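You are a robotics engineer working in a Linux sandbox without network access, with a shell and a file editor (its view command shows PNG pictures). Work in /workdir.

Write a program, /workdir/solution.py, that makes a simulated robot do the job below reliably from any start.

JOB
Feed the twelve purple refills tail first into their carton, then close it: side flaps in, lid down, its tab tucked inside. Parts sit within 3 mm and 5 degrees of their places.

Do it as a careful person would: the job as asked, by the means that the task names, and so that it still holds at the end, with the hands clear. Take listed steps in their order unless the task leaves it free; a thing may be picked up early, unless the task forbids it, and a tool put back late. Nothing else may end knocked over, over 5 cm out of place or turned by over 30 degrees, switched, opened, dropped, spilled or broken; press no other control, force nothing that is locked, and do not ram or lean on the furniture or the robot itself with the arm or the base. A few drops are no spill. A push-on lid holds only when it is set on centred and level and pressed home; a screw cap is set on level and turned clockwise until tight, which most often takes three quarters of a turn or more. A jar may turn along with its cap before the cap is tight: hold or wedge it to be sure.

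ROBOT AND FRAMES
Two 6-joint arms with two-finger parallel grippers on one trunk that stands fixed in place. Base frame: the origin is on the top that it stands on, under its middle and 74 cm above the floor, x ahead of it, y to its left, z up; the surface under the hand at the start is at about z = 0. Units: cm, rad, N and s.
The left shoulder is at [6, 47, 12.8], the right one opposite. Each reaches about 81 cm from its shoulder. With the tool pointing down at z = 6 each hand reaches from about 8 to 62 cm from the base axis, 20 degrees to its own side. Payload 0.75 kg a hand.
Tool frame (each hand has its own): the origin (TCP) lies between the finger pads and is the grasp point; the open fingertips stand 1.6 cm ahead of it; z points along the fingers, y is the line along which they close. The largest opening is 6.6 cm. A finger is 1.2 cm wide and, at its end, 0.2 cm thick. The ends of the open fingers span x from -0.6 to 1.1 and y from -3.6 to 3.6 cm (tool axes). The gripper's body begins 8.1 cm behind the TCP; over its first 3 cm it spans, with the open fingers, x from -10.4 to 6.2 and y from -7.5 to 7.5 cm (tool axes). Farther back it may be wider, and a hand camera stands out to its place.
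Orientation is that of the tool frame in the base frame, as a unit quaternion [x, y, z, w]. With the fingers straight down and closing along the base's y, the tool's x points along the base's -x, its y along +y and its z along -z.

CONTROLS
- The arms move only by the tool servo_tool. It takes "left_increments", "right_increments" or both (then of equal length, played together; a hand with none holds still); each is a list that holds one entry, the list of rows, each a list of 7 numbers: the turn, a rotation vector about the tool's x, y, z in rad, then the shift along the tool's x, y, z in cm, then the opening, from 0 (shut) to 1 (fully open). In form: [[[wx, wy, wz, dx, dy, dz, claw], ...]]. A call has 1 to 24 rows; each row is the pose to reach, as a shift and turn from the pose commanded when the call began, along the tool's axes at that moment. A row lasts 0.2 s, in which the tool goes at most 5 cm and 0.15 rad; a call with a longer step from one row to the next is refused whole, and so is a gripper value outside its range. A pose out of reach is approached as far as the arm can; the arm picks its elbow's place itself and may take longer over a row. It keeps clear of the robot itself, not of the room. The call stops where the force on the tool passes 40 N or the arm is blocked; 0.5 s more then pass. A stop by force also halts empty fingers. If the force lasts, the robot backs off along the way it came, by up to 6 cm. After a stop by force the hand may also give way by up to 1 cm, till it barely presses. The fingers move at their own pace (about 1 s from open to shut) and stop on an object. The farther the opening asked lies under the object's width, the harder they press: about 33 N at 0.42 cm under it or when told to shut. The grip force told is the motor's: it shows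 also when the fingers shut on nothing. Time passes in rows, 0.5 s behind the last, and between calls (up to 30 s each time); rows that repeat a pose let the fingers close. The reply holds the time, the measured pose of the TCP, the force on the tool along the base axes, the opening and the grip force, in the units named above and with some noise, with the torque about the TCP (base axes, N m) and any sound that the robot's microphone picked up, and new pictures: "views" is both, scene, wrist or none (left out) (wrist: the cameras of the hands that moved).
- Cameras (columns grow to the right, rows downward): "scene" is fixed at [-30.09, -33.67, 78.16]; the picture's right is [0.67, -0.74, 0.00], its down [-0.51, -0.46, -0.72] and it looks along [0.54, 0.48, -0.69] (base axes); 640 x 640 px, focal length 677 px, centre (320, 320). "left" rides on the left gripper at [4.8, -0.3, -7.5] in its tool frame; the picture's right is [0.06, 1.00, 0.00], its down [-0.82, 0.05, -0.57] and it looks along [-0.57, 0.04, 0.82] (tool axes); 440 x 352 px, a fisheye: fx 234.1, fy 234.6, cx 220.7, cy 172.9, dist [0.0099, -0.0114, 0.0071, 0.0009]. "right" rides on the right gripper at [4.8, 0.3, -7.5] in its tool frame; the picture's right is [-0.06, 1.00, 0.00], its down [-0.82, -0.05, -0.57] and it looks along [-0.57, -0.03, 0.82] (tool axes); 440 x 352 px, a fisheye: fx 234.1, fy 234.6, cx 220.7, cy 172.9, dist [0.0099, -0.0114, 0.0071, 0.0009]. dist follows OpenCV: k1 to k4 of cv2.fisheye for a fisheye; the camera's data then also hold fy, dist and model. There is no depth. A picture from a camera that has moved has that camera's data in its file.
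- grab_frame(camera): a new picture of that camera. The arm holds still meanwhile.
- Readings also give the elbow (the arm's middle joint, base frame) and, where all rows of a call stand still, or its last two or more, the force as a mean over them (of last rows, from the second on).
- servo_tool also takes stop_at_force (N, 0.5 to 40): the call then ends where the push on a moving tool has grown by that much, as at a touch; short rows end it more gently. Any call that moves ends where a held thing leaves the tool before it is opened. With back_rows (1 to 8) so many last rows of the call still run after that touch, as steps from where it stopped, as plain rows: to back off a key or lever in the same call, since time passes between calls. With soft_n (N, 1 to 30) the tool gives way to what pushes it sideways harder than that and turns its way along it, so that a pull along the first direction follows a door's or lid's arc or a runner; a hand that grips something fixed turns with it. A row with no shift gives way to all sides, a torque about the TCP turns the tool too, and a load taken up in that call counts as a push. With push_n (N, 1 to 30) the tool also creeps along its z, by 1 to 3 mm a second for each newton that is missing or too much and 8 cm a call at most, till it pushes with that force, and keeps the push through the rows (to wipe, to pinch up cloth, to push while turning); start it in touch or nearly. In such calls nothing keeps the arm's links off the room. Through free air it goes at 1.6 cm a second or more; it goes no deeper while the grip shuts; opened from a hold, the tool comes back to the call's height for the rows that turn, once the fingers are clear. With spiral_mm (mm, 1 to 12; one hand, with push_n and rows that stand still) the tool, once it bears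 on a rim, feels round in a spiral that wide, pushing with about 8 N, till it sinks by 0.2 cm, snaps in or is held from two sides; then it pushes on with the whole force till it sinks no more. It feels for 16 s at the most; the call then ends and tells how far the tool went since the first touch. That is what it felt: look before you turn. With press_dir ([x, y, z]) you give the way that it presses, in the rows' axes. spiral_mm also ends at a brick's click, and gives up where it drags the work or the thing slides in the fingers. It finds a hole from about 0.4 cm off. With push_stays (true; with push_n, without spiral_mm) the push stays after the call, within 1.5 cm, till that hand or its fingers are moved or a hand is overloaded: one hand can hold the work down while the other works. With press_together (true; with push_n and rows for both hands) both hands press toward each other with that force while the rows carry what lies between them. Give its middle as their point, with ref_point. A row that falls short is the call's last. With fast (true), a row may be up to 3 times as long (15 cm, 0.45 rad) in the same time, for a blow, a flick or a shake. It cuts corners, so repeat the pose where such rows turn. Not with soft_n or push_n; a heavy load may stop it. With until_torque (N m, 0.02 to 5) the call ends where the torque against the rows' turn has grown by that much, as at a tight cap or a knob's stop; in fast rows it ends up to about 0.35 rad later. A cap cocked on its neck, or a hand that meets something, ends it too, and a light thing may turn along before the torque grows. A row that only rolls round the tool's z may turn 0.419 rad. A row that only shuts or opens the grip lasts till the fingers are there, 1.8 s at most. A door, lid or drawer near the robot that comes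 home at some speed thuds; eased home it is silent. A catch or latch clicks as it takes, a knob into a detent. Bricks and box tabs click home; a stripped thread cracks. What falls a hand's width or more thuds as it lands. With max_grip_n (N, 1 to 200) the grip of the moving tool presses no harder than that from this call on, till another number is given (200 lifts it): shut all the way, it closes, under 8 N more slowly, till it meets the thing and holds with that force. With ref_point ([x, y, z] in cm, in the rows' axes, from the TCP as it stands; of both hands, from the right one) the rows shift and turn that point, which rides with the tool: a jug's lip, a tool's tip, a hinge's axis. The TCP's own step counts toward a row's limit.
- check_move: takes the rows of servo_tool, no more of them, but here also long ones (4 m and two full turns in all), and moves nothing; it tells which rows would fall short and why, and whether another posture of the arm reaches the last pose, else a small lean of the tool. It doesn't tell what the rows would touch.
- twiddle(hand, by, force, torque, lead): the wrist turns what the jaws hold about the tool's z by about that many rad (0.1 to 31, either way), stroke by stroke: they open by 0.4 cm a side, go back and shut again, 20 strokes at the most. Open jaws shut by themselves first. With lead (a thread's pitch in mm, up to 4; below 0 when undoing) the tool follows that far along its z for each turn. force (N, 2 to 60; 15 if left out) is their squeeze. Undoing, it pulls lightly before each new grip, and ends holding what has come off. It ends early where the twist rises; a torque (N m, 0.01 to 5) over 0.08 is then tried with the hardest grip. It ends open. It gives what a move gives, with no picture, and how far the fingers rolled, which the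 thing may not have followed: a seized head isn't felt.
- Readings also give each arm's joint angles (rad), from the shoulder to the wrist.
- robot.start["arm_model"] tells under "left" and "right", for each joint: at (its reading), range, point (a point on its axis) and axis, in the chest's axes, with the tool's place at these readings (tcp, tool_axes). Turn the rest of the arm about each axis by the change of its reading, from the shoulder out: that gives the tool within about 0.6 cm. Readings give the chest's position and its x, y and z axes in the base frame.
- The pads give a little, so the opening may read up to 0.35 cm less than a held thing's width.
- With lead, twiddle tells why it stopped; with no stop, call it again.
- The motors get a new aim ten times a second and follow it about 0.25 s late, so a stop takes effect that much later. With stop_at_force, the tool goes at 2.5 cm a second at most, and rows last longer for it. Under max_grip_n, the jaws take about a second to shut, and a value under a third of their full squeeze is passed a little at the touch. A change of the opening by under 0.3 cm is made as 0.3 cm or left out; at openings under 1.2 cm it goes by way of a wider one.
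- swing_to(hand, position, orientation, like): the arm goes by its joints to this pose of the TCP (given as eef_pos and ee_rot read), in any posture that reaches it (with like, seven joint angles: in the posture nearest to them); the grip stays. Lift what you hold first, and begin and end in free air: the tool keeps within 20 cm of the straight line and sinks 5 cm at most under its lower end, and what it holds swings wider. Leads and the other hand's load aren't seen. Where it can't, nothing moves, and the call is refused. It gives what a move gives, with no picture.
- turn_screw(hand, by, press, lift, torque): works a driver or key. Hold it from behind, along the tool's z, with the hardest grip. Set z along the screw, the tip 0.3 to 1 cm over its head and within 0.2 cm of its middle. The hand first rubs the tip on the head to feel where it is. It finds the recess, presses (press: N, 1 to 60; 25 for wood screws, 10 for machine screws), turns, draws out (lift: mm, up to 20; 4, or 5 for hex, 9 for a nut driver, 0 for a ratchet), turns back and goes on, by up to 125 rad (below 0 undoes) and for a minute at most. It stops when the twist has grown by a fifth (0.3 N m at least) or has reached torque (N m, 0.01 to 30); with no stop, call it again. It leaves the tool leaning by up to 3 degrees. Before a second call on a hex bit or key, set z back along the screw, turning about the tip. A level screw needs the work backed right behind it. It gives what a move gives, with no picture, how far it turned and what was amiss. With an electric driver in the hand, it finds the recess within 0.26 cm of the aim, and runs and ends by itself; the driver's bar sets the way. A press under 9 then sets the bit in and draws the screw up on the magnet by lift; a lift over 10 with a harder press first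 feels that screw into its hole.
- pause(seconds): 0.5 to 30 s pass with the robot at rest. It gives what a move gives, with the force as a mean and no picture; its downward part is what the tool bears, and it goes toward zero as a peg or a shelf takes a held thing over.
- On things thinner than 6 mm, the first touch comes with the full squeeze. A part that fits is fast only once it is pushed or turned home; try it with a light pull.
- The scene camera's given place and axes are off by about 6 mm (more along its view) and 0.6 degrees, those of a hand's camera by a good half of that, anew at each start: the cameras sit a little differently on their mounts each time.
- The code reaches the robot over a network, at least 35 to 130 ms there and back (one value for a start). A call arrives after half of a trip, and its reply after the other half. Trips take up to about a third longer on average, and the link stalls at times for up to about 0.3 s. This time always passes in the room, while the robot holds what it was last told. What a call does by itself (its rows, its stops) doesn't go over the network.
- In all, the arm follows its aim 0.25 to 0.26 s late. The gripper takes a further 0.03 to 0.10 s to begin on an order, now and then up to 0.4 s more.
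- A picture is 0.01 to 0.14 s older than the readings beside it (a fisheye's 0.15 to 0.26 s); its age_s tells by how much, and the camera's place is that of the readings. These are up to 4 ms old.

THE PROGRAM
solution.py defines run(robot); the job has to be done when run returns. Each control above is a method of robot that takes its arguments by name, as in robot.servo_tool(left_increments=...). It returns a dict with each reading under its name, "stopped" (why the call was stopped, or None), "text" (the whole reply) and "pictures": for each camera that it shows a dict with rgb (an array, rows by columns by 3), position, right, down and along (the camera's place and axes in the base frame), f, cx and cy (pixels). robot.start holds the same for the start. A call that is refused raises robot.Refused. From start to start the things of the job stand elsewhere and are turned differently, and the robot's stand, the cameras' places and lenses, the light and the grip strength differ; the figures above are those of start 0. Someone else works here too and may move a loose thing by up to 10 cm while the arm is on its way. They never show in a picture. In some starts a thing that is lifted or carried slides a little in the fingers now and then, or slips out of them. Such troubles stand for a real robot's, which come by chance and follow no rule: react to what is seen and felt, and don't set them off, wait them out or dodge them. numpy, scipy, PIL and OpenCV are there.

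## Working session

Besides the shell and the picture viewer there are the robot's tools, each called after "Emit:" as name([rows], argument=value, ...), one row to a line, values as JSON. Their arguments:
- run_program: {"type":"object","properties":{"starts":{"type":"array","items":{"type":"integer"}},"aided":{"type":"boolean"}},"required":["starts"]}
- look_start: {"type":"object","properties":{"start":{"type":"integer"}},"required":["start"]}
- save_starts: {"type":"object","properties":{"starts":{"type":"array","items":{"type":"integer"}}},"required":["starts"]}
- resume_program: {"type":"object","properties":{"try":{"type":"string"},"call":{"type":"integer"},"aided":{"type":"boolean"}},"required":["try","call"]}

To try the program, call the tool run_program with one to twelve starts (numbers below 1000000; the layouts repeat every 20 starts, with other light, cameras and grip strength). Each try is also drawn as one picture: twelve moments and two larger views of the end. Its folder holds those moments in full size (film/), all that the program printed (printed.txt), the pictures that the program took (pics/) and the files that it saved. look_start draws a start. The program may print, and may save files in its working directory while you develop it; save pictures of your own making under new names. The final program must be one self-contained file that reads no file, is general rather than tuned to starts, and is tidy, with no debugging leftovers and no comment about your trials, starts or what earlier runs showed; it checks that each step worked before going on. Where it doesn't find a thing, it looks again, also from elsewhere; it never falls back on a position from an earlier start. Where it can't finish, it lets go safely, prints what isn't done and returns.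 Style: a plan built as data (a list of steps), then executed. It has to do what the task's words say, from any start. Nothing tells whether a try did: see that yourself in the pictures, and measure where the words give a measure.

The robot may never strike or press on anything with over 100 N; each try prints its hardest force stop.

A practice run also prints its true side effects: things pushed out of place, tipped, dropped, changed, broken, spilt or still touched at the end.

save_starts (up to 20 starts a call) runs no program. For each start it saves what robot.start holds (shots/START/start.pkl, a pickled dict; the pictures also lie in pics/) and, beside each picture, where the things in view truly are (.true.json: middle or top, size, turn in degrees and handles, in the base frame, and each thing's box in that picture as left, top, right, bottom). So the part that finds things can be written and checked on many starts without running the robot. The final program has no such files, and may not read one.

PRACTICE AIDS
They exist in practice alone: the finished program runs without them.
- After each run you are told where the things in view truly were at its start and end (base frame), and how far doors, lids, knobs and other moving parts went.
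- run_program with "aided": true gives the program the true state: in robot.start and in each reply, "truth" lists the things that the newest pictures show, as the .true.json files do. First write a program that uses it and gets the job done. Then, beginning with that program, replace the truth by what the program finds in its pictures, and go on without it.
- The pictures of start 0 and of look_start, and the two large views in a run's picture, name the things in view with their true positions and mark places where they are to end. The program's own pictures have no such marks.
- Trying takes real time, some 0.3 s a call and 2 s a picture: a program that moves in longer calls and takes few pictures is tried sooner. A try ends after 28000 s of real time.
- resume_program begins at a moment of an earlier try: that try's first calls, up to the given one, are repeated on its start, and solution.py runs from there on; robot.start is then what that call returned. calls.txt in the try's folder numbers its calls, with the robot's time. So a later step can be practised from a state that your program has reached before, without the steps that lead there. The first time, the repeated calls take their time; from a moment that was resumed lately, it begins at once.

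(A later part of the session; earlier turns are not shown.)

```bash
cd /workdir; ls; ls src; cat mk.sh; wc -l src/a_geo.py src/b_board.py src/c_arm.py src/d_job.py
```

```text
__pycache__
ba.pkl
ba.py
cl.sh
dev
dump.py
fs.py
ft.py
fu.py
hs.py
ik.py
lib.py
mk.sh
mont.py
ob2.py
obs.py
ov.py
pics
runs
shots
show.py
sim1.py
solution.py
src
src_old1
src_old2
src_old3
st.sh
start0
t1.py
t10.py
t11.py
t12.py
t13.py
t14.py
t15.py
t16.py
t17.py
t18.py
t19.py
t2.py
t20.py
t21.py
t22.py
t23.py
t24.py
t25.py
t26.py
t27.py
t28.py
t29.py
t3.py
t30.py
t31.py
t32.py
t33.py
t34.py
t35.py
t36.py
t37.py
t38.py
t39.py
t4.py
t40.py
t41.py
t42.py
t43.py
t44.py
t5.py
t6.py
t7.py
t8.py
t9.py
tv.py
v
a_geo.py
b_board.py
c_arm.py
closure_ok.txt
d_job.py
e10.py
e11.py
e12.py
e13.py
e14.py
e15.py
e16.py
e17.py
e18.py
e19.py
e20.py
e21.py
e22.py
e23.py
e24.py
e25.py
e26.py
e27.py
e28.py
e29.py
e30.py
e31.py
e32.py
e33.py
e34.py
e35.py
e36.py
e37.py
e38.py
e39.py
e40.py
e41.py
e42.py
e43.py
e44.py
e45.py
e46.py
e47.py
e48.py
e5.py
e7.py
e8.py
e9.py
s_state.py
y_close.py
y_fill.py
y_ob.py
z_dbg.py
#!/bin/sh
cd /workdir/src; cat "$@" > ../solution.py
  126 src/a_geo.py
  193 src/b_board.py
  318 src/c_arm.py
  420 src/d_job.py
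 1057 total
```

```bash
cd /workdir; cat src/d_job.py
```

```text
# ---------------------------------------------------------------- getting ready

STEEP, FLAT = 40, 68       # degrees by which the fingers lean from straight down


def steep(arm, x, y, z):
    """A pose with y counted toward the arm's own side."""
    return np.array([x, y * arm.side, z], float), arm.tilted(STEEP)


def park(arm):
    arm.move(steep(arm, 0, 25, 29), opening=OPENING)


def find_work(cell, attempt):
    if cell.survey() is None:
        for arm in cell.arms.values():
            arm.move((np.array([30 - 6 * attempt, arm.side * (26 + 6 * attempt), 36]), arm.pose()[1]))
        raise Trouble("the board is not in view")


def take_posture(cell, attempt):
    """Brings each hand over its own racks, in the posture in which it works."""
    for arm in cell.arms.values():
        p, R = arm.pose()
        arm.move((np.array([8, arm.side * max(22, abs(p[1])), 33]), R))
    for arm in cell.arms.values():
        view = steep(arm, 0, 20 - 3 * attempt, 30 + attempt)
        arm.swing(view)
        arm.calibrate()
        arm.locate()
        arm.settle(view, 0.3)
        arm.look()
    for arm in cell.arms.values():
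        park(arm)


def learn_offsets(cell, attempt, hand):
    """Looks at the board from where the hand will let a refill go, and from where it will hold one up."""
    arm = cell.arms[hand]
    arm.move(steep(arm, 0, 10, 29), steep(arm, -1, -1, 27))
    arm.look()
    arm.move(steep(arm, -1, -1, 38.5))
    arm.look()
    park(arm)


# ---------------------------------------------------------------- the refills

GRASP = 18.0               # the height at which a refill is taken from its rack
CARRY = 22.8               # the height at which a refill's tail travels
LEAN = 2.1                 # degrees by which a refill is set down leaning toward the hinge


class Load:
    """A refill that hangs by its head in an arm's fingers: its tail and its axis in the tool frame."""

    def __init__(self, arm, slot):
        self.arm, self.slot = arm, slot
        p, R = arm.pose()
        self.tail = R.T @ (np.array([*slot, SLOT_FOOT]) - p) * [1, 0, 1]
        self.up = unit(R[2] * [1, 0, 1])

    def where(self):
        p, R = self.arm.pose()
        return p + R @ self.tail, R @ self.up

    def pose(self, tail, lean=0.0):
        R = turn([0, np.radians(lean), 0]) @ axes([0, 0, 1], [0, 1, 0]) @ axes(self.up, self.arm.tilted(STEEP)[1]).T
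        return np.asarray(tail, float) - R @ self.tail, R

    def bring(self, goal, within, tries, speed, lean=0.0):
        for _ in range(tries):
            tail, up = self.where()
            if (abs(tail - goal) < within).all() and abs(up[:2] - [np.radians(lean), 0]).max() < 0.011:
                break
            self.arm.move(self.pose(goal, lean), speed=speed)

    def inspect(self, view):
        """Checks in a scene picture that the refill is there and hangs as it was taken."""
        tail, up = self.where()
        angle = swing_of(view, tail + LENGTH * up, up)
        if angle is None and self.arm.width() < 0.08:
            raise Dropped("the fingers hold no refill")
        if angle is not None and abs(angle) > np.radians(3.5):
            swung = turn(self.arm.pose()[1][0] * [0, angle, 0])
            self.tail, self.up = swung @ self.tail, swung @ self.up
            raise Trouble("the refill has swung in the fingers")


def pick(arm):
    """Draws the outermost refill on the arm's side out of its rack."""
    slot = next((slot for slot in arm.cell.slots if slot[1] * arm.side > 0), None)
    if slot is None:
        raise Trouble("no refill is left in the racks on this side")
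    x, y = slot[0], abs(slot[1])
    over, head = steep(arm, x, y + 0.6, 22.3), steep(arm, x, y + 0.6, GRASP)
    arm.move(steep(arm, x, y, 26), over, opening=2.6)
    arm.cell.survey()
    arm.look()
    arm.settle(over, 0.3, 1)
    arm.move(head, speed=1.2)
    arm.settle(head, 0.15, 2)
    arm.look()
    arm.grip(0, 5)
    arm.load = Load(arm, slot)
    arm.cell.slots.remove(slot)
    p, R = arm.pose()
    arm.move((p + [0, 0, 6], R), speed=1.2)


def enter(load, x, y):
    """Carries the refill over the flap, and dips its tail into the mouth at x and y."""
    arm = load.arm
    here = load.where()[0]
    arm.move(load.pose([*here[:2], CARRY]))
    arm.move(load.pose([x, np.clip(here[1], -7, 7), CARRY]), load.pose([x, y, CARRY]))
    arm.move(load.pose([x, y, RIM + 1.4]), speed=1)
    view = arm.cell.survey()
    arm.look()
    load.inspect(view)
    load.bring([x, y, RIM + 0.8], [0.15, 0.2, 0.6], 6, 1)
    arm.move(load.pose([x, y, RIM - 1.8]), speed=0.5)
    if load.where()[0][2] > RIM - 1.1:
        arm.move(load.pose(load.where()[0] - [0, 0, 0.8]), speed=0.5)
    if load.where()[0][2] > RIM - 1.0:
        raise Trouble("the refill's tail has caught at the mouth")


def lower(load, x, y, height):
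    """Slides the refill down in front of the others, and sets its tail over x and y."""
    arm = load.arm
    mouth, low, out = load.where()[0][0], max(x - 0.4, -2.1), np.sign(y)
    middle = mouth + (low - mouth) * (0.5 if low < mouth else 0.3)
    arm.move(load.pose([mouth, 0.9 * out, 17]), load.pose([middle, 1.05 * out, 14], 0.5),
             load.pose([low, 1.1 * out, 8], 1.3), load.pose([low, 1.1 * out, height + 0.9], LEAN), speed=0.8)
    arm.locate()
    load.bring([max(x - 0.25, -2.1), 1.1 * out, height], [0.25, 0.2, 0.3], 3, 0.4, LEAN)
    if load.where()[0][2] > height + 1:
        raise Trouble("the refill does not slide down")
    arm.creep(load.tail, [x, y])


def let_go(arm, tight):
    """Opens a little and draws off. A refill that a tight place holds up is taken again and pushed down."""
    arm.load = None
    arm.grip(0.8)
    p, R = arm.pose()
    if tight:
        arm.grip(0)
        arm.move((p - [0, 0, 0.9], R), speed=0.5)
        arm.grip(0.8)
    arm.move((p + [0, 0, 2.5], R), speed=1)
    arm.move(steep(arm, 0.3, 0, 26), opening=5.3)
    arm.locate()
    arm.move(steep(arm, 0, 12, 27))


def feed(cell, attempt, hand, mouth, place, height):
    """One refill from its rack to its place, which is in the row across from the hand."""
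    arm = cell.arms[hand]
    for other in cell.arms.values():
        if other is not arm and abs(other.pose()[0][1]) < 22:
            park(other)
    try:
        if arm.load is None:
            pick(arm)
        enter(arm.load, max(mouth - 0.3 * attempt, -1.8), -0.6 * arm.side)
    except Dropped:
        cell.slots.insert(0, arm.load.slot)
        arm.load = None
        raise
    with suppress(Dropped):        # from here on, it can only fall into the carton
        lower(arm.load, place, -1.22 * arm.side, height)
    let_go(arm, tight=place < -1.9)


# ---------------------------------------------------------------- the closure

PINCH = 4.45               # the opening that stands the tab upright under the lid


def fingertip(arm, R, x, y, height, opening):
    """The pose that has the front finger's lowest corner at x and y, and that high over the rim."""
    across = R[:, 1] * np.sign(R[0, 1])
    return np.array([x, y * arm.side, RIM + height]) + across * opening / 2 - R @ TIP, R


def flat(arm, x, y, height, opening=0.0, twist=10):
    """Fingers that come from the side, twisted so that the back one is the higher."""
    return fingertip(arm, arm.tilted(FLAT) @ turn([0, 0, np.radians(twist) * arm.side]), x, y, height, opening)


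def astride(arm, x, height, opening, roll):
    """Fingers astride the lid, rolled so that the back one reaches down to the carton's wall."""
    return fingertip(arm, arm.tilted(STEEP, -roll), x, 0, height, opening)


def stand_by(arm):
    arm.move((np.array([0, 14 * arm.side, 27]), arm.tilted(FLAT)), opening=OPENING)


def view_from_above(arm):
    arm.move(steep(arm, 0, -1, 27), opening=OPENING)
    return arm.look()


def fold_flap(cell, attempt, hand, x, opening, twist):
    """Sweeps the flap on the hand's side inward with the front finger, which stays on it."""
    arm = cell.arms[hand]
    stand_by(arm)
    cell.survey()
    arm.look()
    arm.move(flat(arm, -3, 6, 2, OPENING, twist))
    arm.locate()
    outside, bent, down = (flat(arm, x, y, height, opening, twist) for y, height in ((5, 1.3), (2.3, 1.3), (1.4, 0.55)))
    arm.move(outside, opening=opening)
    arm.locate()
    arm.settle(outside)
    arm.move(bent, speed=0.5)
    arm.move(down, speed=0.5)
    arm.locate()
    arm.settle(down)
    if np.linalg.norm(arm.pose()[0] - down[0]) > 0.7:
        raise Trouble("the finger has not got onto the flap")


def meet_lid(arm):
    """Comes from behind the half-shut lid and leans on it."""
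    arm.move(flat(arm, 1.9, 4, 3.4), opening=0)
    arm.move(flat(arm, 1.7, 1.2, 3.3))
    arm.settle(flat(arm, 1.7, 1.2, 3.3))
    arm.glide(flat(arm, 0.1, 1.2, 2.3), pressing=True)


def lid_under(arm):
    """The angle, in degrees, of a lid that leans against the arm's fingertips."""
    p, R = arm.pose()
    x, _, z = p + R @ TIP
    return np.degrees(np.arctan2(z - RIM - 0.33, 2.65 - x))


def press_lid(arm, depth):
    """Presses until the lid lies flat, and takes the hand away."""
    for extra in (0, 0.5, 1):
        arm.glide(flat(arm, -1.2, 1.2, depth - extra), pressing=True)
        if lid_under(arm) < 1.8:
            break
    arm.glide(flat(arm, -1.2, 1.2, 3), pressing=True)
    stand_by(arm)


def lower_lid(cell, attempt):
    """The left hand's back finger draws the lid over the flaps; the right hand then presses it flat."""
    left, right = cell.arms.values()
    for x, opening, twist in ((-0.6, 4.0, 20), (-0.7, 3.0, 24), (-0.9, 2.1, 24)):
        left.glide(flat(left, x, 1.4, 0.55, opening, twist), opening)
    right.move(flat(right, -0.9, 2.8, 0.9), speed=0.5)
    right.move(flat(right, -0.9, 5, 1.5), speed=1)
    meet_lid(right)
    left.move(flat(left, -0.9, 3, 0.8, 2.8, 24), opening=2.8, speed=0.5)
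    left.move(flat(left, -1.2, 5.5, 1.2, 2.8, 24), speed=1)
    right.glide(flat(right, -0.7, 1.2, 1.4), pressing=True)
    press_lid(right, 0.1)
    left.move(steep(left, 0, 7, 27))
    camera = view_from_above(left)
    if lid_angle(camera) > 62 or flap_shows(camera, 1) or flap_shows(camera, -1):
        raise Trouble("the lid does not lie over both flaps")


def hold_lid(arm, height):
    """Holds the lid ajar under the fingertips."""
    arm.move(flat(arm, -3, 6, 3.4, OPENING), opening=OPENING)
    arm.locate()
    meet_lid(arm)
    arm.glide(flat(arm, -0.8, 1.2, height), pressing=True)
    arm.locate()
    arm.settle(flat(arm, -0.8, 1.2, height))


def pinch_tab(arm, holder, overlap):
    """Squeezes gently from the tab's edge to the back wall, while the holder lets the crease rise.

    The front finger reaches down past a straight tab's edge by overlap, so that its pad takes it.
    """
    above = astride(arm, -3.65, 3.8, OPENING, 15)
    arm.move((above[0] + [0, 4 * arm.side, 0.6], above[1]))
    arm.locate()
    arm.move(above)
    arm.locate()
    arm.settle(above)
    lid = np.radians(lid_under(holder))
    height = np.clip(LID * np.sin(lid) + TAB * np.sin(lid - 0.21) - overlap, 0.5, 1.3)
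    beside = astride(arm, -3.55, height, OPENING, 15)
    arm.move(beside, speed=0.8)
    arm.locate()
    arm.settle(beside)
    arm.glide(astride(arm, -2.85, height - 0.15, 5.4, 15), 5.4, pressing=True, max_grip_n=5)
    arm.glide(astride(arm, -2.3, 0.6, PINCH, 13), PINCH, pressing=True)
    for _ in range(4):
        if arm.width() > PINCH + 0.3 and lid_under(holder) < 28:
            p, R = holder.pose()
            holder.move((p + [0, 0, 0.3], R), speed=0.3)
            arm.grip(PINCH, 6)
    if arm.width() > PINCH + 0.3:
        raise Trouble("the tab does not fold")
    arm.glide(astride(arm, -2.1, 0.35, PINCH, 11), PINCH, max_grip_n=1.5)


def sink_tab(arm, pincher):
    """Lowers the lid until the pinched tab has entered behind the front wall; the pinch then lets go."""
    if lid_under(arm) > 31:
        raise Trouble("the lid stands too high to be pressed")
    arm.glide(flat(arm, -1.0, 1.2, 0.3))
    if lid_under(arm) > 14:
        pincher.grip(PINCH + 0.32)
        arm.glide(flat(arm, -1.0, 1.2, 0), pressing=True)
    if lid_under(arm) > 16:
        raise Trouble("the lid does not go down")
    pincher.glide(astride(pincher, -2.5, 1.5, 5.4, 12), 5.4, pressing=True)
    pincher.move(steep(pincher, 0, 4, 26), opening=OPENING, max_grip_n=200)


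def tuck_tab(cell, attempt):
    """The right hand holds the lid ajar, the left pinches the tab under, and the right presses both home."""
    left, right = cell.arms.values()
    height, overlap = (1.4, 0.5) if attempt % 4 == 0 else (1.5, 0.9)     # a tab that was bent before hangs lower
    tucked = attempt > 0 and lid_angle(view_from_above(left)) < 8
    left.move(steep(left, 0, 12, 28), opening=OPENING)
    cell.survey()
    hold_lid(right, height)
    if not tucked:
        pinch_tab(left, right, overlap)
        sink_tab(right, left)
    press_lid(right, -0.3)
    cell.call("pause", seconds=2)
    if lid_angle(view_from_above(left)) > 8:
        raise Trouble("the lid springs open, so its tab is not inside")


def clear_hands(cell, attempt):
    for arm in cell.arms.values():
        park(arm)


# ---------------------------------------------------------------- the plan

Step = namedtuple("Step", "words action arguments tries")

# The carton fills from the hinge forward, the two rows taking turns to go first.
# Each refill: the hand, the x at which it enters, the x of its tail, and the height it is let go at.
REFILLS = [(("left", "right", "right", "left")[n % 4], min(-0.2, 0.22 - 0.17 * n),
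            min(1.0, 1.15 - 0.59 * (n // 2) - 0.2 * (n % 2)), 5.6 if n < 4 else 5.1) for n in range(12)]

PLAN = [
    Step("find the board", find_work, (), 4),
    Step("bring the hands over the racks", take_posture, (), 3),
    Step("sight the carton with the left hand", learn_offsets, ("left",), 3),
    Step("sight the carton with the right hand", learn_offsets, ("right",), 3),
    *(Step(f"feed refill {n + 1}", feed, refill, 5) for n, refill in enumerate(REFILLS)),
    Step("fold in the right flap", fold_flap, ("right", -0.9, 0.0, 10), 3),
    Step("fold in the left flap", fold_flap, ("left", -0.6, OPENING, 16), 3),
    Step("bring the lid down", lower_lid, (), 1),
    Step("tuck in the tab", tuck_tab, (), 8),
    Step("clear the hands", clear_hands, (), 2),
]


def withdraw(arm):
    """Lifts the hand straight up, clear of the work; an empty hand first loosens its fingers."""
    p, R = arm.pose()
    if arm.load is None:
        arm.grip(min(OPENING, arm.width() + 1), max_grip_n=200)
        lifted = p + [0, 0, max(0.0, 27 - p[2])]
        arm.move((lifted, R), (lifted + [0, 5 * arm.side * (abs(p[1]) < 10), 0], R), speed=1)
    else:
        arm.move((p + [0, 0, max(0.0, CARRY - arm.load.where()[0][2])], R), speed=1)


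def put_back(arm):
    """Stands the refill in hand in its rack again."""
    load = arm.load
    here, (x, y) = load.where()[0], load.slot
    arm.move(*(load.pose([*spot, CARRY]) for spot in ((-1, here[1]), (-1, 7 * arm.side), (x, y))))
    arm.move(load.pose([x, y, 7]), speed=1.2)
    arm.creep(load.tail, [x, y])
    arm.move(load.pose([x, y, SLOT_FOOT + 0.5]), speed=0.5)
    arm.load = None
    withdraw(arm)


def carry_out(cell, step):
    """Tries a step until it has worked; False where it never does."""
    for attempt in range(step.tries):
        try:
            step.action(cell, attempt, *step.arguments)
            return True
        except (Trouble, cell.robot.Refused) as trouble:
            print(f"{step.words}: {trouble}")
        for arm in reversed(cell.arms.values()):
            if arm.name in step.arguments or not step.arguments:
                with suppress(Trouble, cell.robot.Refused):
                    withdraw(arm)
    return False


def run(robot):
    cell = Cell(robot)
    for number, step in enumerate(PLAN):
        if not carry_out(cell, step):
            for arm in cell.arms.values():
                with suppress(Trouble, robot.Refused):
                    withdraw(arm)
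                    if arm.load is not None:
                        put_back(arm)
            print("Not done:", "; ".join(left.words for left in PLAN[number:]))
            return
    print("Done: twelve refills are in the carton, and it is closed.")
```

```bash
cd /workdir; cat src/a_geo.py src/c_arm.py
```

```text
"""Feeds twelve refills into their carton and closes it.

All poses are given in the frame of the work board: its origin is on the table under the carton,
x points to the lid's hinge, y along the racks, z up. Lengths are in cm.
"""
import copy
from collections import namedtuple
from contextlib import suppress

import cv2
import numpy as np
from scipy.linalg import block_diag
from scipy.ndimage import map_coordinates
from scipy.spatial.distance import cdist
from scipy.spatial.transform import Rotation

# ---------------------------------------------------------------- geometry


def unit(v):
    return np.asarray(v, float) / np.linalg.norm(v)


def turn(rotvec):
    return cv2.Rodrigues(np.asarray(rotvec, float))[0]


def turn_of(R):
    return Rotation.from_matrix(R).as_rotvec()


def axes(z, x):
    z = unit(z)
    x = unit(np.asarray(x, float) - z * np.dot(x, z))
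    return np.stack([x, np.cross(z, x), z], 1)


class Camera:
    """A pinhole or fisheye camera at position p with axes R (right, down, along)."""

    def __init__(self, picture):
        self.rgb = picture["rgb"]
        self.p = np.array(picture["position"], float)
        self.R = axes(picture["along"], picture["right"])
        self.f = np.array([picture["f"], picture.get("fy", picture["f"])], float)
        self.c = np.array([picture["cx"], picture["cy"]], float)
        self.k = np.array(picture["dist"], float) if picture.get("model") == "fisheye" else None

    def at(self, p, R):
        other = copy.copy(self)
        other.p, other.R = p, R
        return other

    def nudged(self, step):
        return self.at(self.p + step[:3], turn(step[3:]) @ self.R)

    def _bulge(self, angle):
        return np.polyval([*self.k[::-1], 1], angle * angle)

    def project(self, points):
        q = (np.asarray(points, float) - self.p) @ self.R
        if self.k is None:
            return q[..., :2] / q[..., 2:] * self.f + self.c
        r = np.linalg.norm(q[..., :2], axis=-1, keepdims=True) + 1e-12
        angle = np.arctan2(r, q[..., 2:])
        return q[..., :2] / r * angle * self._bulge(angle) * self.f + self.c

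    def rays(self, pixels):
        m = (np.asarray(pixels, float) - self.c) / self.f
        if self.k is None:
            d = np.concatenate([m, np.ones_like(m[..., :1])], -1)
        else:
            r = np.linalg.norm(m, axis=-1, keepdims=True) + 1e-12
            angle = r
            for _ in range(5):
                angle = r / self._bulge(angle)
            d = np.concatenate([m / r * np.sin(angle), np.cos(angle)], -1)
        return d @ self.R.T / np.linalg.norm(d, axis=-1, keepdims=True)

    def normals(self, points, tangents):
        """Pixels of points on edges, the edges' normals there, and their pixels per cm."""
        uv = self.project(points)
        t = (self.project(points + 0.02 * tangents) - uv) / 0.02
        scale = np.linalg.norm(t, axis=1) + 1e-9
        return uv, np.stack([-t[:, 1], t[:, 0]], 1) / scale[:, None], scale

    def slopes(self, points, normals):
        """How far points move along their normals in the picture as the camera is nudged."""
        uv = self.project(points)
        return np.stack([((self.nudged(e * 1e-4).project(points) - uv) * normals).sum(1) / 1e-4
                         for e in np.eye(6)], 1)


def sample(image, uv):
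    return map_coordinates(image, [uv[..., 1], uv[..., 0]], order=1, mode="nearest")


def blurred(image, sigma=0.7):
    return cv2.GaussianBlur(image.astype(np.float32), (0, 0), sigma)


def warmth(rgb):
    """Red less blue: high on wood, low on the mat."""
    image = blurred(rgb)
    return image[..., 0] - image[..., 2]


def steepest_rise(image, uv, normals, reach):
    """Offset along each normal of the steepest rise of the image, and its height."""
    s = np.arange(-reach - 1, reach + 1.01, 0.5)
    profile = sample(image, uv[:, None] + s[None, :, None] * normals[:, None])
    rise, s = profile[:, 4:] - profile[:, :-4], s[2:-2]
    j = np.clip((rise * (1 - 0.3 * (s / reach) ** 2)).argmax(1), 1, len(s) - 2)
    a, b, c = (rise[np.arange(len(j)), j + i] for i in (-1, 0, 1))
    return s[j] + 0.5 * np.clip(0.5 * (a - c) / np.minimum(a - 2 * b + c, -1e-6), -1, 1), b


def robust_step(slopes, offsets, scale, stiffness, strain):
    """The step that explains the offsets, outliers aside, against a prior already off by strain."""
    step = np.zeros(slopes.shape[1])
    for _ in range(8):
        w = 1 / (1 + ((offsets - slopes @ step) / scale) ** 2)
        step = np.linalg.solve(slopes.T @ (slopes * w[:, None]) + stiffness,
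                               slopes.T @ (w * offsets) - stiffness @ strain)
    return step, offsets - slopes @ step


# ---------------------------------------------------------------- the arms

OPENING = 6.6
# A finger's outline as its hand's camera sees it, wide open, in the tool frame.
FINGER = np.array([[1.852, 5.299, -3.171], [0.858, 3.332, 1.637], [-0.105, 3.286, 1.532], [-2.067, 3.772, -4.5]])
TIP = np.array([-0.1, 0, 1.55])            # the lowest corner of the shut fingers
POSTURE = [0.8, -0.4, 0, 2.0, 0.5, 0.9, 2.3]
DEAD_BAND = np.array([4, 8, 5.5, 3.5, 3.5, 3.5]) * 1e-3   # rad that a joint trails its aim by friction
SAG = 1.0                  # by which a hand hangs under its aim


class Trouble(Exception):
    """A step could not be done."""


class Dropped(Trouble):
    """The refill has left the fingers."""


def fit_fingers(given, brightness):
    """A hand camera laid onto the outline of its open fingers, and the share of the worse one that matches."""
    points, tangents = [], []
    for side in (1, -1):
        corners = FINGER * [1, side, 1]
        for i, (first, last, count) in enumerate([(0.05, 0.92, 14), (0.25, 0.75, 5), (0.04, 0.95, 24)]):
            edge = corners[i + 1] - corners[i]
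            points += [corners[i] + t * edge for t in np.linspace(first, last, count)]
            tangents += [side * unit(edge)] * count
    points, tangents = np.array(points), np.array(tangents)
    stiffness = np.diag(1 / np.array([0.9, 0.9, 1.2, 0.0105, 0.0105, 0.0105]) ** 2)
    strain = np.zeros(6)
    for reach in (20, 12, 6, 3, 2):
        camera = given.nudged(strain)
        uv, n, _ = camera.normals(points, tangents)
        offset, rise = steepest_rise(np.sqrt(brightness), uv, n, reach)
        good = rise > 0.3 * np.median(rise)
        step, rest = robust_step(camera.slopes(points[good], n[good]), offset[good],
                                 max(0.5, reach / 5), stiffness, strain)
        strain = strain + step
    good[good] = abs(rest) < 0.7
    return given.nudged(strain), good.reshape(2, -1).mean(1).min()


def past_fingers(mount, width):
    """1 where a hand's camera sees past its own fingers, else 0."""
    height, breadth = mount.rgb.shape[:2]
    free = np.ones((height, breadth), np.uint8)
    for side, far in ((1, breadth + 50), (-1, -50)):
        a, b, c, d = (FINGER - [0, (OPENING - width) / 2, 0]) * [1, side, 1]
        uv = mount.project([a, (a + b) / 2, b, c, d, d + 0.45 * (d - c)])
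        corners = np.vstack([[far, uv[0, 1] - 12], uv[0] - [0, 10], uv[1:],
                             [uv[-1, 0], height + 50], [far, height + 50]])
        cv2.fillPoly(free, [np.round(corners).astype(np.int32)], 0)
    return cv2.erode(free, np.ones((9, 9), np.uint8)).astype(np.float32)


class Offsets:
    """How far a hand truly is from its readings (a shift and a turn, base frame).

    This is a smooth function of the hand's pose, learnt from all its pictures as a Gaussian
    process. The board may drift meanwhile; its age counts how far it may have done so.
    """

    SPREAD = np.diag(np.array([1.2, 1.2, 1.2, 0.05, 0.05, 0.05]) ** 2)
    DRIFT = np.diag(np.array([0.01, 0.01, 0, 0, 0, 0.0002]) ** 2)

    def __init__(self):
        self.seen, self.firmness, self.pull = np.zeros((0, 13)), [], []
        self.weights, self.gain = np.zeros(0), np.zeros((0, 0))

    @staticmethod
    def key(p, R, age):
        return np.r_[p / 40, R.ravel() / 1.8, age][None]

    def kernel(self, a, b):
        d = cdist(a[:, :12], b[:, :12])
        smooth = 1 + np.exp(-d * d / 2) + 0.003 * np.exp(-3 * d)
        return np.kron(smooth, self.SPREAD) + np.kron(np.minimum.outer(a[:, 12], b[:, 12]), self.DRIFT)

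    def mean(self, key):
        return self.kernel(key, self.seen) @ self.weights

    def doubt(self, key):
        k = self.kernel(key, self.seen)
        return self.kernel(key, key) - k @ self.gain @ k.T

    def learn(self, key, offset, firmness):
        """Takes in the offset that a picture gave when weighed against what was known."""
        self.pull.append(firmness @ offset + np.linalg.solve(self.doubt(key), offset - self.mean(key)))
        self.firmness.append(firmness)
        self.seen = np.vstack([self.seen, key])
        firm = block_diag(*self.firmness)
        inverse = np.linalg.inv(np.eye(len(firm)) + firm @ self.kernel(self.seen, self.seen))
        self.weights, self.gain = inverse @ np.concatenate(self.pull), inverse @ firm


class Arm:
    """One arm, steered in the board's frame. Its camera tells how far the readings are off."""

    def __init__(self, cell, name):
        self.cell, self.name = cell, name
        self.side = 1 if name == "left" else -1
        start = cell.robot.start
        self.model = {key: np.array(value) for key, value in start["arm_model"][name].items()}
        camera, (p, R) = Camera(start["pictures"][name]), self.reading()
        self.given = self.mount = camera.at(R.T @ (camera.p - p), R.T @ camera.R)
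        self.brightest = blurred(camera.rgb).mean(2)
        self.offsets = Offsets()
        self.aim, self.slack, self.opening = self.reading(), np.zeros(6), OPENING
        self.meant = None          # where the last move led, had nothing held the tool back
        self.load = None

    def reading(self):
        state = self.cell.state
        return (np.array(state[self.name + "_eef_pos"], float),
                Rotation.from_quat(state[self.name + "_ee_rot"]).as_matrix())

    def width(self):
        return self.cell.state[self.name + "_grip_width"]

    def joints(self):
        return np.array(self.cell.state[self.name + "_joint angles"], float)

    def pose(self):
        """Where the tool truly is on the board."""
        p, R = self.reading()
        offset = self.offsets.mean(Offsets.key(p, R, self.cell.age))
        return self.cell.axes.T @ (p + offset[:3] - self.cell.origin), self.cell.axes.T @ turn(offset[3:]) @ R

    def as_read(self, p, R):
        """What the readings are where the tool truly is at this pose on the board."""
        true = read = self.cell.origin + self.cell.axes @ p, self.cell.axes @ R
        for _ in range(3):
            offset = self.offsets.mean(Offsets.key(*read, self.cell.age))
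            read = true[0] - offset[:3], turn(-offset[3:]) @ true[1]
        return read

    def tilted(self, tilt, roll=0.0):
        """Fingers closing along x, leaning by tilt toward this arm, their ends swung to +x by roll."""
        s, c = np.sin(np.radians(tilt)), np.cos(np.radians(tilt))
        return turn([0, -np.radians(roll), 0]) @ axes([0, -self.side * s, -c], [0, -self.side * c, s])

    def jacobian(self, joints):
        model, R, t, lines = self.model, np.eye(3), np.zeros(3), []
        for axis, point, angle in zip(model["axis"], model["point"], joints - model["at"]):
            lines.append((R @ axis, R @ point + t))
            step = turn(axis * angle)
            t, R = t + R @ (point - step @ point), R @ step
        tcp = R @ model["tcp"] + t
        return np.array([np.r_[np.cross(a, tcp - o), a] for a, o in lines if a.any()]).T

    def aims(self, start, way, speed, least=1):
        """Aims that lead the tool from start (as read) along the way, each joint's friction allowed for."""
        joints = self.joints()
        driven = self.model["axis"].any(1)
        p, R = start
        lead, lead_turn, slack = self.aim[0] - p, self.aim[1] @ R.T, self.slack
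        for goal, goal_R in (self.as_read(*pose) for pose in way):
            step = np.r_[goal - p, turn_of(goal_R @ R.T)]
            count = max(least, int(max(np.linalg.norm(step[:3]) / speed, np.linalg.norm(step[3:]) / 0.1)) + 1)
            for _ in range(count):
                p, R = p + step[:3] / count, turn(step[3:] / count) @ R
                J = self.jacobian(joints)
                change = np.linalg.lstsq(J, step / count, rcond=1e-4)[0]
                joints[driven] += change
                slack = np.where(abs(change) * count > 0.001, DEAD_BAND * np.sign(change), slack)
                extra = J @ (slack - self.slack)
                yield p + lead + extra[:3], turn(extra[3:]) @ lead_turn @ R, slack

    def play(self, aims, openings=None, **options):
        """Sends the aims, with an opening in cm for each; False where card sliding off a finger cut that short."""
        steps = list(zip(aims, openings or [self.opening] * len(aims)))
        for i in range(0, len(steps), 24):
            p0, R0 = self.aim
            part = steps[i:i + 24]
            rows = [np.r_[turn_of(R0.T @ R), R0.T @ (p - p0), opening / OPENING].tolist() for (p, R, _), opening in part]
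            stopped = self.cell.call("servo_tool", **{self.name + "_increments": [rows]}, **options)["stopped"]
            (p, R, self.slack), self.opening = part[-1]
            self.aim = self.reading() if stopped else (p, R)
            if stopped:
                self.meant = self.pose()
                if "held thing" not in stopped:
                    raise Trouble(stopped)
                if self.load is not None:
                    raise Dropped("the refill has slipped out")
                arm = self.cell.arms["left" if "left hand" in stopped else "right"]
                arm.aim = p, R = arm.reading()
                arm.play([(p + [0, 0, SAG], R, arm.slack)] * 2)
                return False
        return True

    def move(self, *way, speed=2.5, opening=None, **options):
        """Goes through the poses (position, axes) at speed cm a row."""
        if opening is not None:
            self.opening = opening
        aims = list(self.aims(self.reading(), way, speed))
        self.meant = way[-1]
        if not self.play(aims + aims[-1:], **options):
            self.move(way[-1], speed=speed)

    def glide(self, pose, opening=0.0, pressing=False, **options):
        """Goes slowly to the pose, the opening in step. A pressing tool does not make up for its lag."""
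        aims = list(self.aims(self.as_read(*self.meant) if pressing else self.reading(), [pose], 1.0, 6))
        openings = np.linspace(self.opening, opening, len(aims) + 1)[1:].tolist()
        self.meant = pose
        if not self.play(aims + aims[-1:], openings + [opening], **options):
            self.move(pose, speed=0.5)

    def miss(self, pose):
        """How far the tool is from the pose, in cm, a turn counted at 15 cm from it."""
        p, R = self.pose()
        return max(np.linalg.norm(p - pose[0]), 15 * np.linalg.norm(turn_of(pose[1] @ R.T)))

    def settle(self, pose, within=0.12, tries=3):
        for _ in range(tries):
            if self.miss(pose) < within:
                break
            self.move(pose, speed=1.5)
        self.meant = pose

    def creep(self, point, goal):
        """Edges a point of the tool frame to an x and y by shoulder and elbow, which slip least."""
        for _ in range(16):
            p, R = self.pose()
            gap = goal - (p + R @ point)[:2]
            if abs(gap).max() < 0.07:
                break
            J = self.jacobian(self.joints())[:, [0, 2]]
            motion = self.cell.axes.T @ (J[:3] + np.cross(J[3:].T, self.reading()[1] @ point).T)
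            change = np.linalg.solve(motion[:2], gap)
            change = np.where(abs(change) > 0.001, np.clip(change, -0.003, 0.003), 0)
            slack = self.slack.copy()
            slack[[0, 2]] = np.where(change, DEAD_BAND[[0, 2]] * np.sign(change), slack[[0, 2]])
            step = J @ (change + 0.3 * (slack - self.slack)[[0, 2]])
            self.play([(self.aim[0] + step[:3], turn(step[3:]) @ self.aim[1], slack)] * 2)

    def grip(self, opening, rows=4, **options):
        self.opening = opening
        self.play([(*self.aim, self.slack)] * rows, **options)

    def swing(self, pose):
        p, R = self.as_read(*pose)
        self.cell.call("swing_to", hand=self.name, position=p.tolist(), like=POSTURE,
                       orientation=Rotation.from_matrix(R).as_quat().tolist())
        self.cell.call("pause", seconds=1)
        self.aim, self.slack = (p, R), np.zeros(6)

    def calibrate(self):
        """Finds how the camera sits on the hand. Only the fingers stay dark in all pictures."""
        self.brightest = np.maximum(self.brightest, blurred(self.camera().rgb).mean(2))
        self.mount, match = fit_fingers(self.given, self.brightest)
        if match < 0.7:
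            raise Trouble(f"the {self.name} hand's camera does not make out its fingers")

    def camera(self):
        """A new picture, placed on the board by the readings."""
        p, R = self.pose()
        return Camera(self.cell.picture(self.name)).at(p + R @ self.mount.p, R @ self.mount.R)

    def locate(self):
        """Corrects the readings by a picture of the board; returns the camera, or None."""
        cell, guess = self.cell, self.camera()
        p, R = self.reading()
        key, free = Offsets.key(p, R, cell.age), past_fingers(self.mount, self.width())
        to_nudge = np.kron(np.eye(2), cell.axes.T)
        to_nudge[:3, 3:] = cell.axes.T @ np.cross(np.eye(3), R @ self.mount.p).T
        doubt = to_nudge @ self.offsets.doubt(key) @ to_nudge.T
        span = min(9, int(np.degrees(3 * np.sqrt(doubt.diagonal()[3:].max()))))
        start = aim(guess, cell.slots, free, span) if span > 1 else guess
        camera, match, firmness = fit_board(start, cell.slots, free, guess, EDGE_NOISE ** 2 * np.linalg.inv(doubt))
        if match < 0.6:
            return None
        true_R = cell.axes @ camera.R @ self.mount.R.T
        offset = np.r_[cell.origin + cell.axes @ camera.p - true_R @ self.mount.p - p, turn_of(true_R @ R.T)]
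        self.offsets.learn(key, offset, to_nudge.T @ firmness @ to_nudge / EDGE_NOISE ** 2)
        cell.age += 1
        return camera

    def look(self):
        """Like locate, for places where the hand must not go on unless it has seen the board."""
        camera = self.locate() or self.locate()
        if camera is None:
            raise Trouble(f"the {self.name} hand's camera does not find the board")
        return camera


class Cell:
    """The robot, its newest readings and what is known of the board."""

    def __init__(self, robot):
        self.robot, self.state = robot, dict(robot.start)
        self.origin, self.axes, self.view = np.zeros(3), np.eye(3), None
        self.slots, self.age = list(SLOTS), 0
        self.arms = {name: Arm(self, name) for name in ("left", "right")}

    def call(self, control, **arguments):
        reply = getattr(self.robot, control)(**arguments)
        self.state.update(reply)
        return reply

    def picture(self, camera):
        return self.call("grab_frame", camera=camera)["pictures"][camera]

    def survey(self):
        """A new scene picture placed in the board's frame, which follows the board where that has moved."""
        camera, known = Camera(self.picture("scene")), self.view
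        view = find_board(camera, self.slots, known)
        if view is None:
            return known and camera.at(known.p, known.R)
        ends = np.array([[0, 22, 6], [0, -22, 6]])
        moved = known is not None and abs(view.project(ends) - known.project(ends)).max() > 2.5
        if known is None or moved:
            self.view, (self.origin, self.axes) = view, board_frame(camera, view)
        if moved:
            self.age += 2500
            raise Trouble("the board has moved")
        return view
```

```bash
cd /workdir; cat src/b_board.py
```

```text
# ---------------------------------------------------------------- the work board

RIM, HALF_X, HALF_Y = 20.1, 2.27, 2.63     # the carton's mouth
FLOOR = 1.5                                # the carton's floor
FLAP, LID, TAB = 1.85, 4.1, 1.3            # lengths from the creases
LENGTH, WIDTH, SLOT_FOOT = 18.0, 2.7, 1.3  # a refill, and where its tail stands in a rack
SLOTS = [(x, side * y) for y in (22.5, 18.0, 13.5) for x in (-4.0, 4.0) for side in (1, -1)]

# The mat, the carton's holder and the four racks, as pairs of opposite corners.
BLOCKS = np.array([((-8.37, -26.86, 0.829), (8.37, 26.86, 0.83)),
                   ((-3.83, -4.22, 0.83), (3.83, 4.22, 6.97))]
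                  + [((x - 1.62, y - 7.21, 0.83), (x + 1.62, y + 7.21, 6.02))
                     for x in (-4, 4) for y in (-18, 18)])
CARTON = [((-2.5, -2.85, 6), (2.5, 2.85, 20.2)), ((-2.1, -3.7, 20), (2.3, 3.7, 22)),
          ((2, -2.8, 20), (3.4, 2.8, 22.5)), ((3, -2.8, 21.5), (5.3, 2.8, 25))]
EDGE_NOISE = 1.5                           # px, allowing for errors that neighbours share
EDGE_BIAS = 0.48                           # px by which wood bleeds into the mat


def block_edges(step):
    """Points along all edges of the blocks, their directions and their blocks' numbers."""
    rows = []
    for i, (low, high) in enumerate(BLOCKS):
        for a in range(3):
            u, v = (a + 1) % 3, (a + 2) % 3
            n = max(1, int((high[a] - low[a]) / step))
            for pu in (low[u], high[u]):
                for pv in (low[v], high[v]):
                    part = np.zeros((n, 7))
                    part[:, a] = low[a] + (high[a] - low[a]) * (np.arange(n) + 0.5) / n
                    part[:, u], part[:, v], part[:, 3 + a], part[:, 6] = pu, pv, 1, i
                    rows.append(part)
    rows = np.concatenate(rows)
    return rows[:, :3], rows[:, 3:6], rows[:, 6].astype(int)


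EDGES = block_edges(0.6)


def first_hit(origin, rays, boxes):
    """The number of the box that each ray meets first (-1: none), and the distance."""
    d = np.where(abs(rays) < 1e-9, 1e-9, rays)[:, None, :]
    a, b = (boxes[None, :, 0] - origin) / d, (boxes[None, :, 1] - origin) / d
    near, far = np.minimum(a, b).max(-1), np.maximum(a, b).min(-1)
    t = np.where((near < far) & (near > 0), near, 1e3)
    return np.where(t.min(1) < 1e3, t.argmin(1), -1), t.min(1)


def solids(slots):
    """The blocks and all that stands on them and may hide them."""
    refills = [((x - 0.3, y - 1.45, 6), (x + 0.3, y + 1.45, 19.4)) for x, y in slots]
    return np.concatenate([BLOCKS, np.array(CARTON + refills, float)])


def outline(camera, slots, free):
    """Edge points at which wood borders on the mat in this view, with normals toward the wood."""
    points, tangents, block = EDGES
    low, high = BLOCKS[block, 0], BLOCKS[block, 1]
    facing = ((points <= low + 1e-6) & (camera.p < low)) | ((points >= high - 1e-6) & (camera.p > high))
    uv, n, scale = camera.normals(points, tangents)
    keep = np.where(block == 0, points[:, 2] >= high[:, 2] - 1e-6, facing.sum(1) == 1)
    keep &= ((points - camera.p) @ camera.R[:, 2] > 1) & (scale > 0.6)
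    keep &= ((uv > 4) & (uv < np.array(free.shape[::-1]) - 5)).all(1) & (sample(free, uv) > 0.5)
    points, uv, n, block, facing = points[keep], uv[keep], n[keep], block[keep], facing[keep]
    ahead, behind = (first_hit(camera.p, camera.rays(uv + s * n), solids(slots))[0] for s in (2.5, -2.5))
    keep = (ahead == 0) != (behind == 0)
    keep &= np.where(ahead == 0, behind, ahead) == np.where(block == 0, -1, block)
    n = n * np.where(ahead == 0, -1, 1)[:, None]
    inward = camera.rays(uv + 2 * n)
    beside = camera.p + inward * first_hit(camera.p, inward, BLOCKS)[1][:, None]
    keep &= (block == 0) | ((abs(beside - points) * facing).sum(1) < 0.01)
    return points[keep], uv[keep], n[keep]


def contrast(image, free, uv, normals, gap):
    """Mean rise of the image across many candidate outlines at once."""
    def pick(source, q):
        return source[np.clip(q[..., 1] + 0.5, 0, source.shape[0] - 1).astype(int),
                      np.clip(q[..., 0] + 0.5, 0, source.shape[1] - 1).astype(int)]
    rise = pick(image, uv + gap * normals) - pick(image, uv - gap * normals)
    limit = 0.5 * np.ptp(np.percentile(image, [10, 90]))
    return (np.clip(rise, -limit, limit) * pick(free, uv)).mean(-1)


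def aim(camera, slots, free, span):
    """Turns the camera, by up to span degrees about each axis, onto the board's outline."""
    points, uv, n = (a[::2] for a in outline(camera, slots, np.ones_like(free)))
    if len(points) < 20:
        return camera
    steps = np.radians(np.arange(-span, span + 0.01, 1.0))
    grid = np.array([(a, b, c) for a in steps for b in steps for c in steps[::2]])
    flow = np.stack([(camera.nudged(np.r_[0, 0, 0, camera.R @ e * 0.02]).project(points) - uv) / 0.02
                     for e in np.eye(3)], -1)
    score = contrast(blurred(warmth(camera.rgb), 1.5), free, uv + np.einsum("nij,gj->gni", flow, grid), n, 3)
    return camera.nudged(np.r_[0, 0, 0, camera.R @ grid[score.argmax()]])


def fit_board(camera, slots, free, prior, stiffness):
    """The camera laid onto the outline, the share of it that matches, and how firmly it holds."""
    image = warmth(camera.rgb)
    for reach in (8, 5, 3, 2, 2, 2):
        points, uv, n = outline(camera, slots, free)
        if len(points) < 40:
            return camera, 0.0, None
        offset, rise = steepest_rise(image, uv, n, reach)
        good = rise > max(2.0, 0.25 * np.percentile(rise, 75))
        strain = np.r_[camera.p - prior.p, turn_of(camera.R @ prior.R.T)]
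        slopes = camera.slopes(points[good], n[good])
        step, rest = robust_step(slopes, offset[good] - EDGE_BIAS, max(0.5, reach / 4), stiffness, strain)
        camera = camera.nudged(step)
    slopes = slopes[abs(rest) < 0.7]
    return camera, len(slopes) / len(points), slopes.T @ slopes


def find_board(camera, slots, known=None):
    """The scene camera placed in the board's frame, or None. Known is where it was placed last."""
    free = np.ones(camera.rgb.shape[:2], np.float32)
    image = blurred(warmth(camera.rgb), 2.5)
    middle = np.array([24.0, 0, 0])
    shifts = np.array([(x, y, 0) for x in np.arange(-16, 16.1) for y in np.arange(-20, 20.1)])
    guesses = []
    for yaw in np.radians(np.arange(-30, 31, 3)):
        R = turn([0, 0, yaw])
        view = camera.at(R.T @ (camera.p - middle), R.T @ camera.R)
        points, _, n = (a[::2] for a in outline(view, slots, free))
        if len(points) > 20:
            score = contrast(image, free, view.project(points + (shifts @ R)[:, None]), n, 4)
            guesses.append((score.max(), view.at(view.p - shifts[score.argmax()] @ R, view.R)))
    views = [view for _, view in sorted(guesses, key=lambda guess: -guess[0])[:3]]
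    if known is not None:
        views.append(camera.at(known.p, known.R))
    fits = [fit_board(view, slots, free, view, np.diag([0.1] * 3 + [30.0] * 3)) for view in views]
    view, match, _ = max(fits, key=lambda fit: fit[1], default=(None, 0, None))
    return view if match > 0.45 else None


def board_frame(camera, view):
    """The board's origin and axes in the base frame, from one camera placed in both frames."""
    R = camera.R @ view.R.T
    origin = camera.p - R @ view.p
    ray = unit(origin - camera.p)
    return origin - ray * origin[2] / ray[2], turn([0, 0, turn_of(R)[2]])


def colours(camera, points):
    """The picture's colours at a grid of points."""
    uv = camera.project(points).astype(np.float32)
    return cv2.remap(blurred(camera.rgb, 0.6), uv[..., 0], uv[..., 1], cv2.INTER_LINEAR)


def swing_of(view, head, up):
    """The turn about x by which a refill hangs out of line, from its stripes; None where none shows."""
    angles = np.radians(np.arange(-15, 15.01, 0.25))
    down, across = np.meshgrid(np.arange(5, 17, 0.15), np.arange(-2.2, 2.21, 0.1), indexing="ij")
    stripes = []
    for angle in angles:
        u = turn([angle, 0, 0]) @ up
        face = np.log(colours(view, head - down[..., None] * u + across[..., None] * np.cross(u, [1, 0, 0])) + 8)
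        stripes.append(abs(np.median(np.diff(face, axis=1), axis=0)).sum() / 3)
    return angles[np.argmax(stripes)] if max(stripes) > 1.4 else None


def at_rim(x, y):
    return np.stack(np.broadcast_arrays(x, y, RIM), -1)


def patch(camera, xs, ys):
    """The colour of a rectangle at the height of the rim, relative to that of the mat."""
    here, mat = (np.median(colours(camera, at_rim(np.linspace(*x, 8)[:, None], np.linspace(*y, 8))), axis=(0, 1))
                 for x, y in ((xs, ys), ((-0.5, 0.5), (4.8, 5.5))))
    return (here + 1) / (mat + 1)


def lid_angle(camera):
    """How far the lid stands open, in degrees. Seen from above, a raised lid widens from its hinge."""
    if patch(camera, (-1, 1.5), (-2, 1)).mean() < 1.7:
        return 90.0
    x = np.arange(-1.5, 2.1, 0.06)
    start, slope = (a.reshape(-1, 1) for a in np.meshgrid(np.arange(1.3, 3.2, 0.02), np.arange(-0.1, 0.6, 0.005)))
    y = start + slope * (HALF_X - x)
    width = widening = 0
    for side in (1, -1):
        inner, outer = (np.sqrt(colours(camera, at_rim(x, side * (y + gap)))) for gap in (-0.06, 0.06))
        best = np.linalg.norm((outer - inner).mean(1), axis=-1).argmax()
        width, widening = width + start[best, 0], widening + slope[best, 0]
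    return np.degrees(np.arctan2(widening * (camera.p[2] - RIM), width + widening * (HALF_X - camera.p[0])))


def flap_shows(camera, side):
    """Whether, seen from above, plain card lies beside the mouth where the bluish mat should show."""
    red, _, blue = patch(camera, (0.6, 1.4), (3.25 * side, 3.5 * side))
    return red > 1.14 * blue
```

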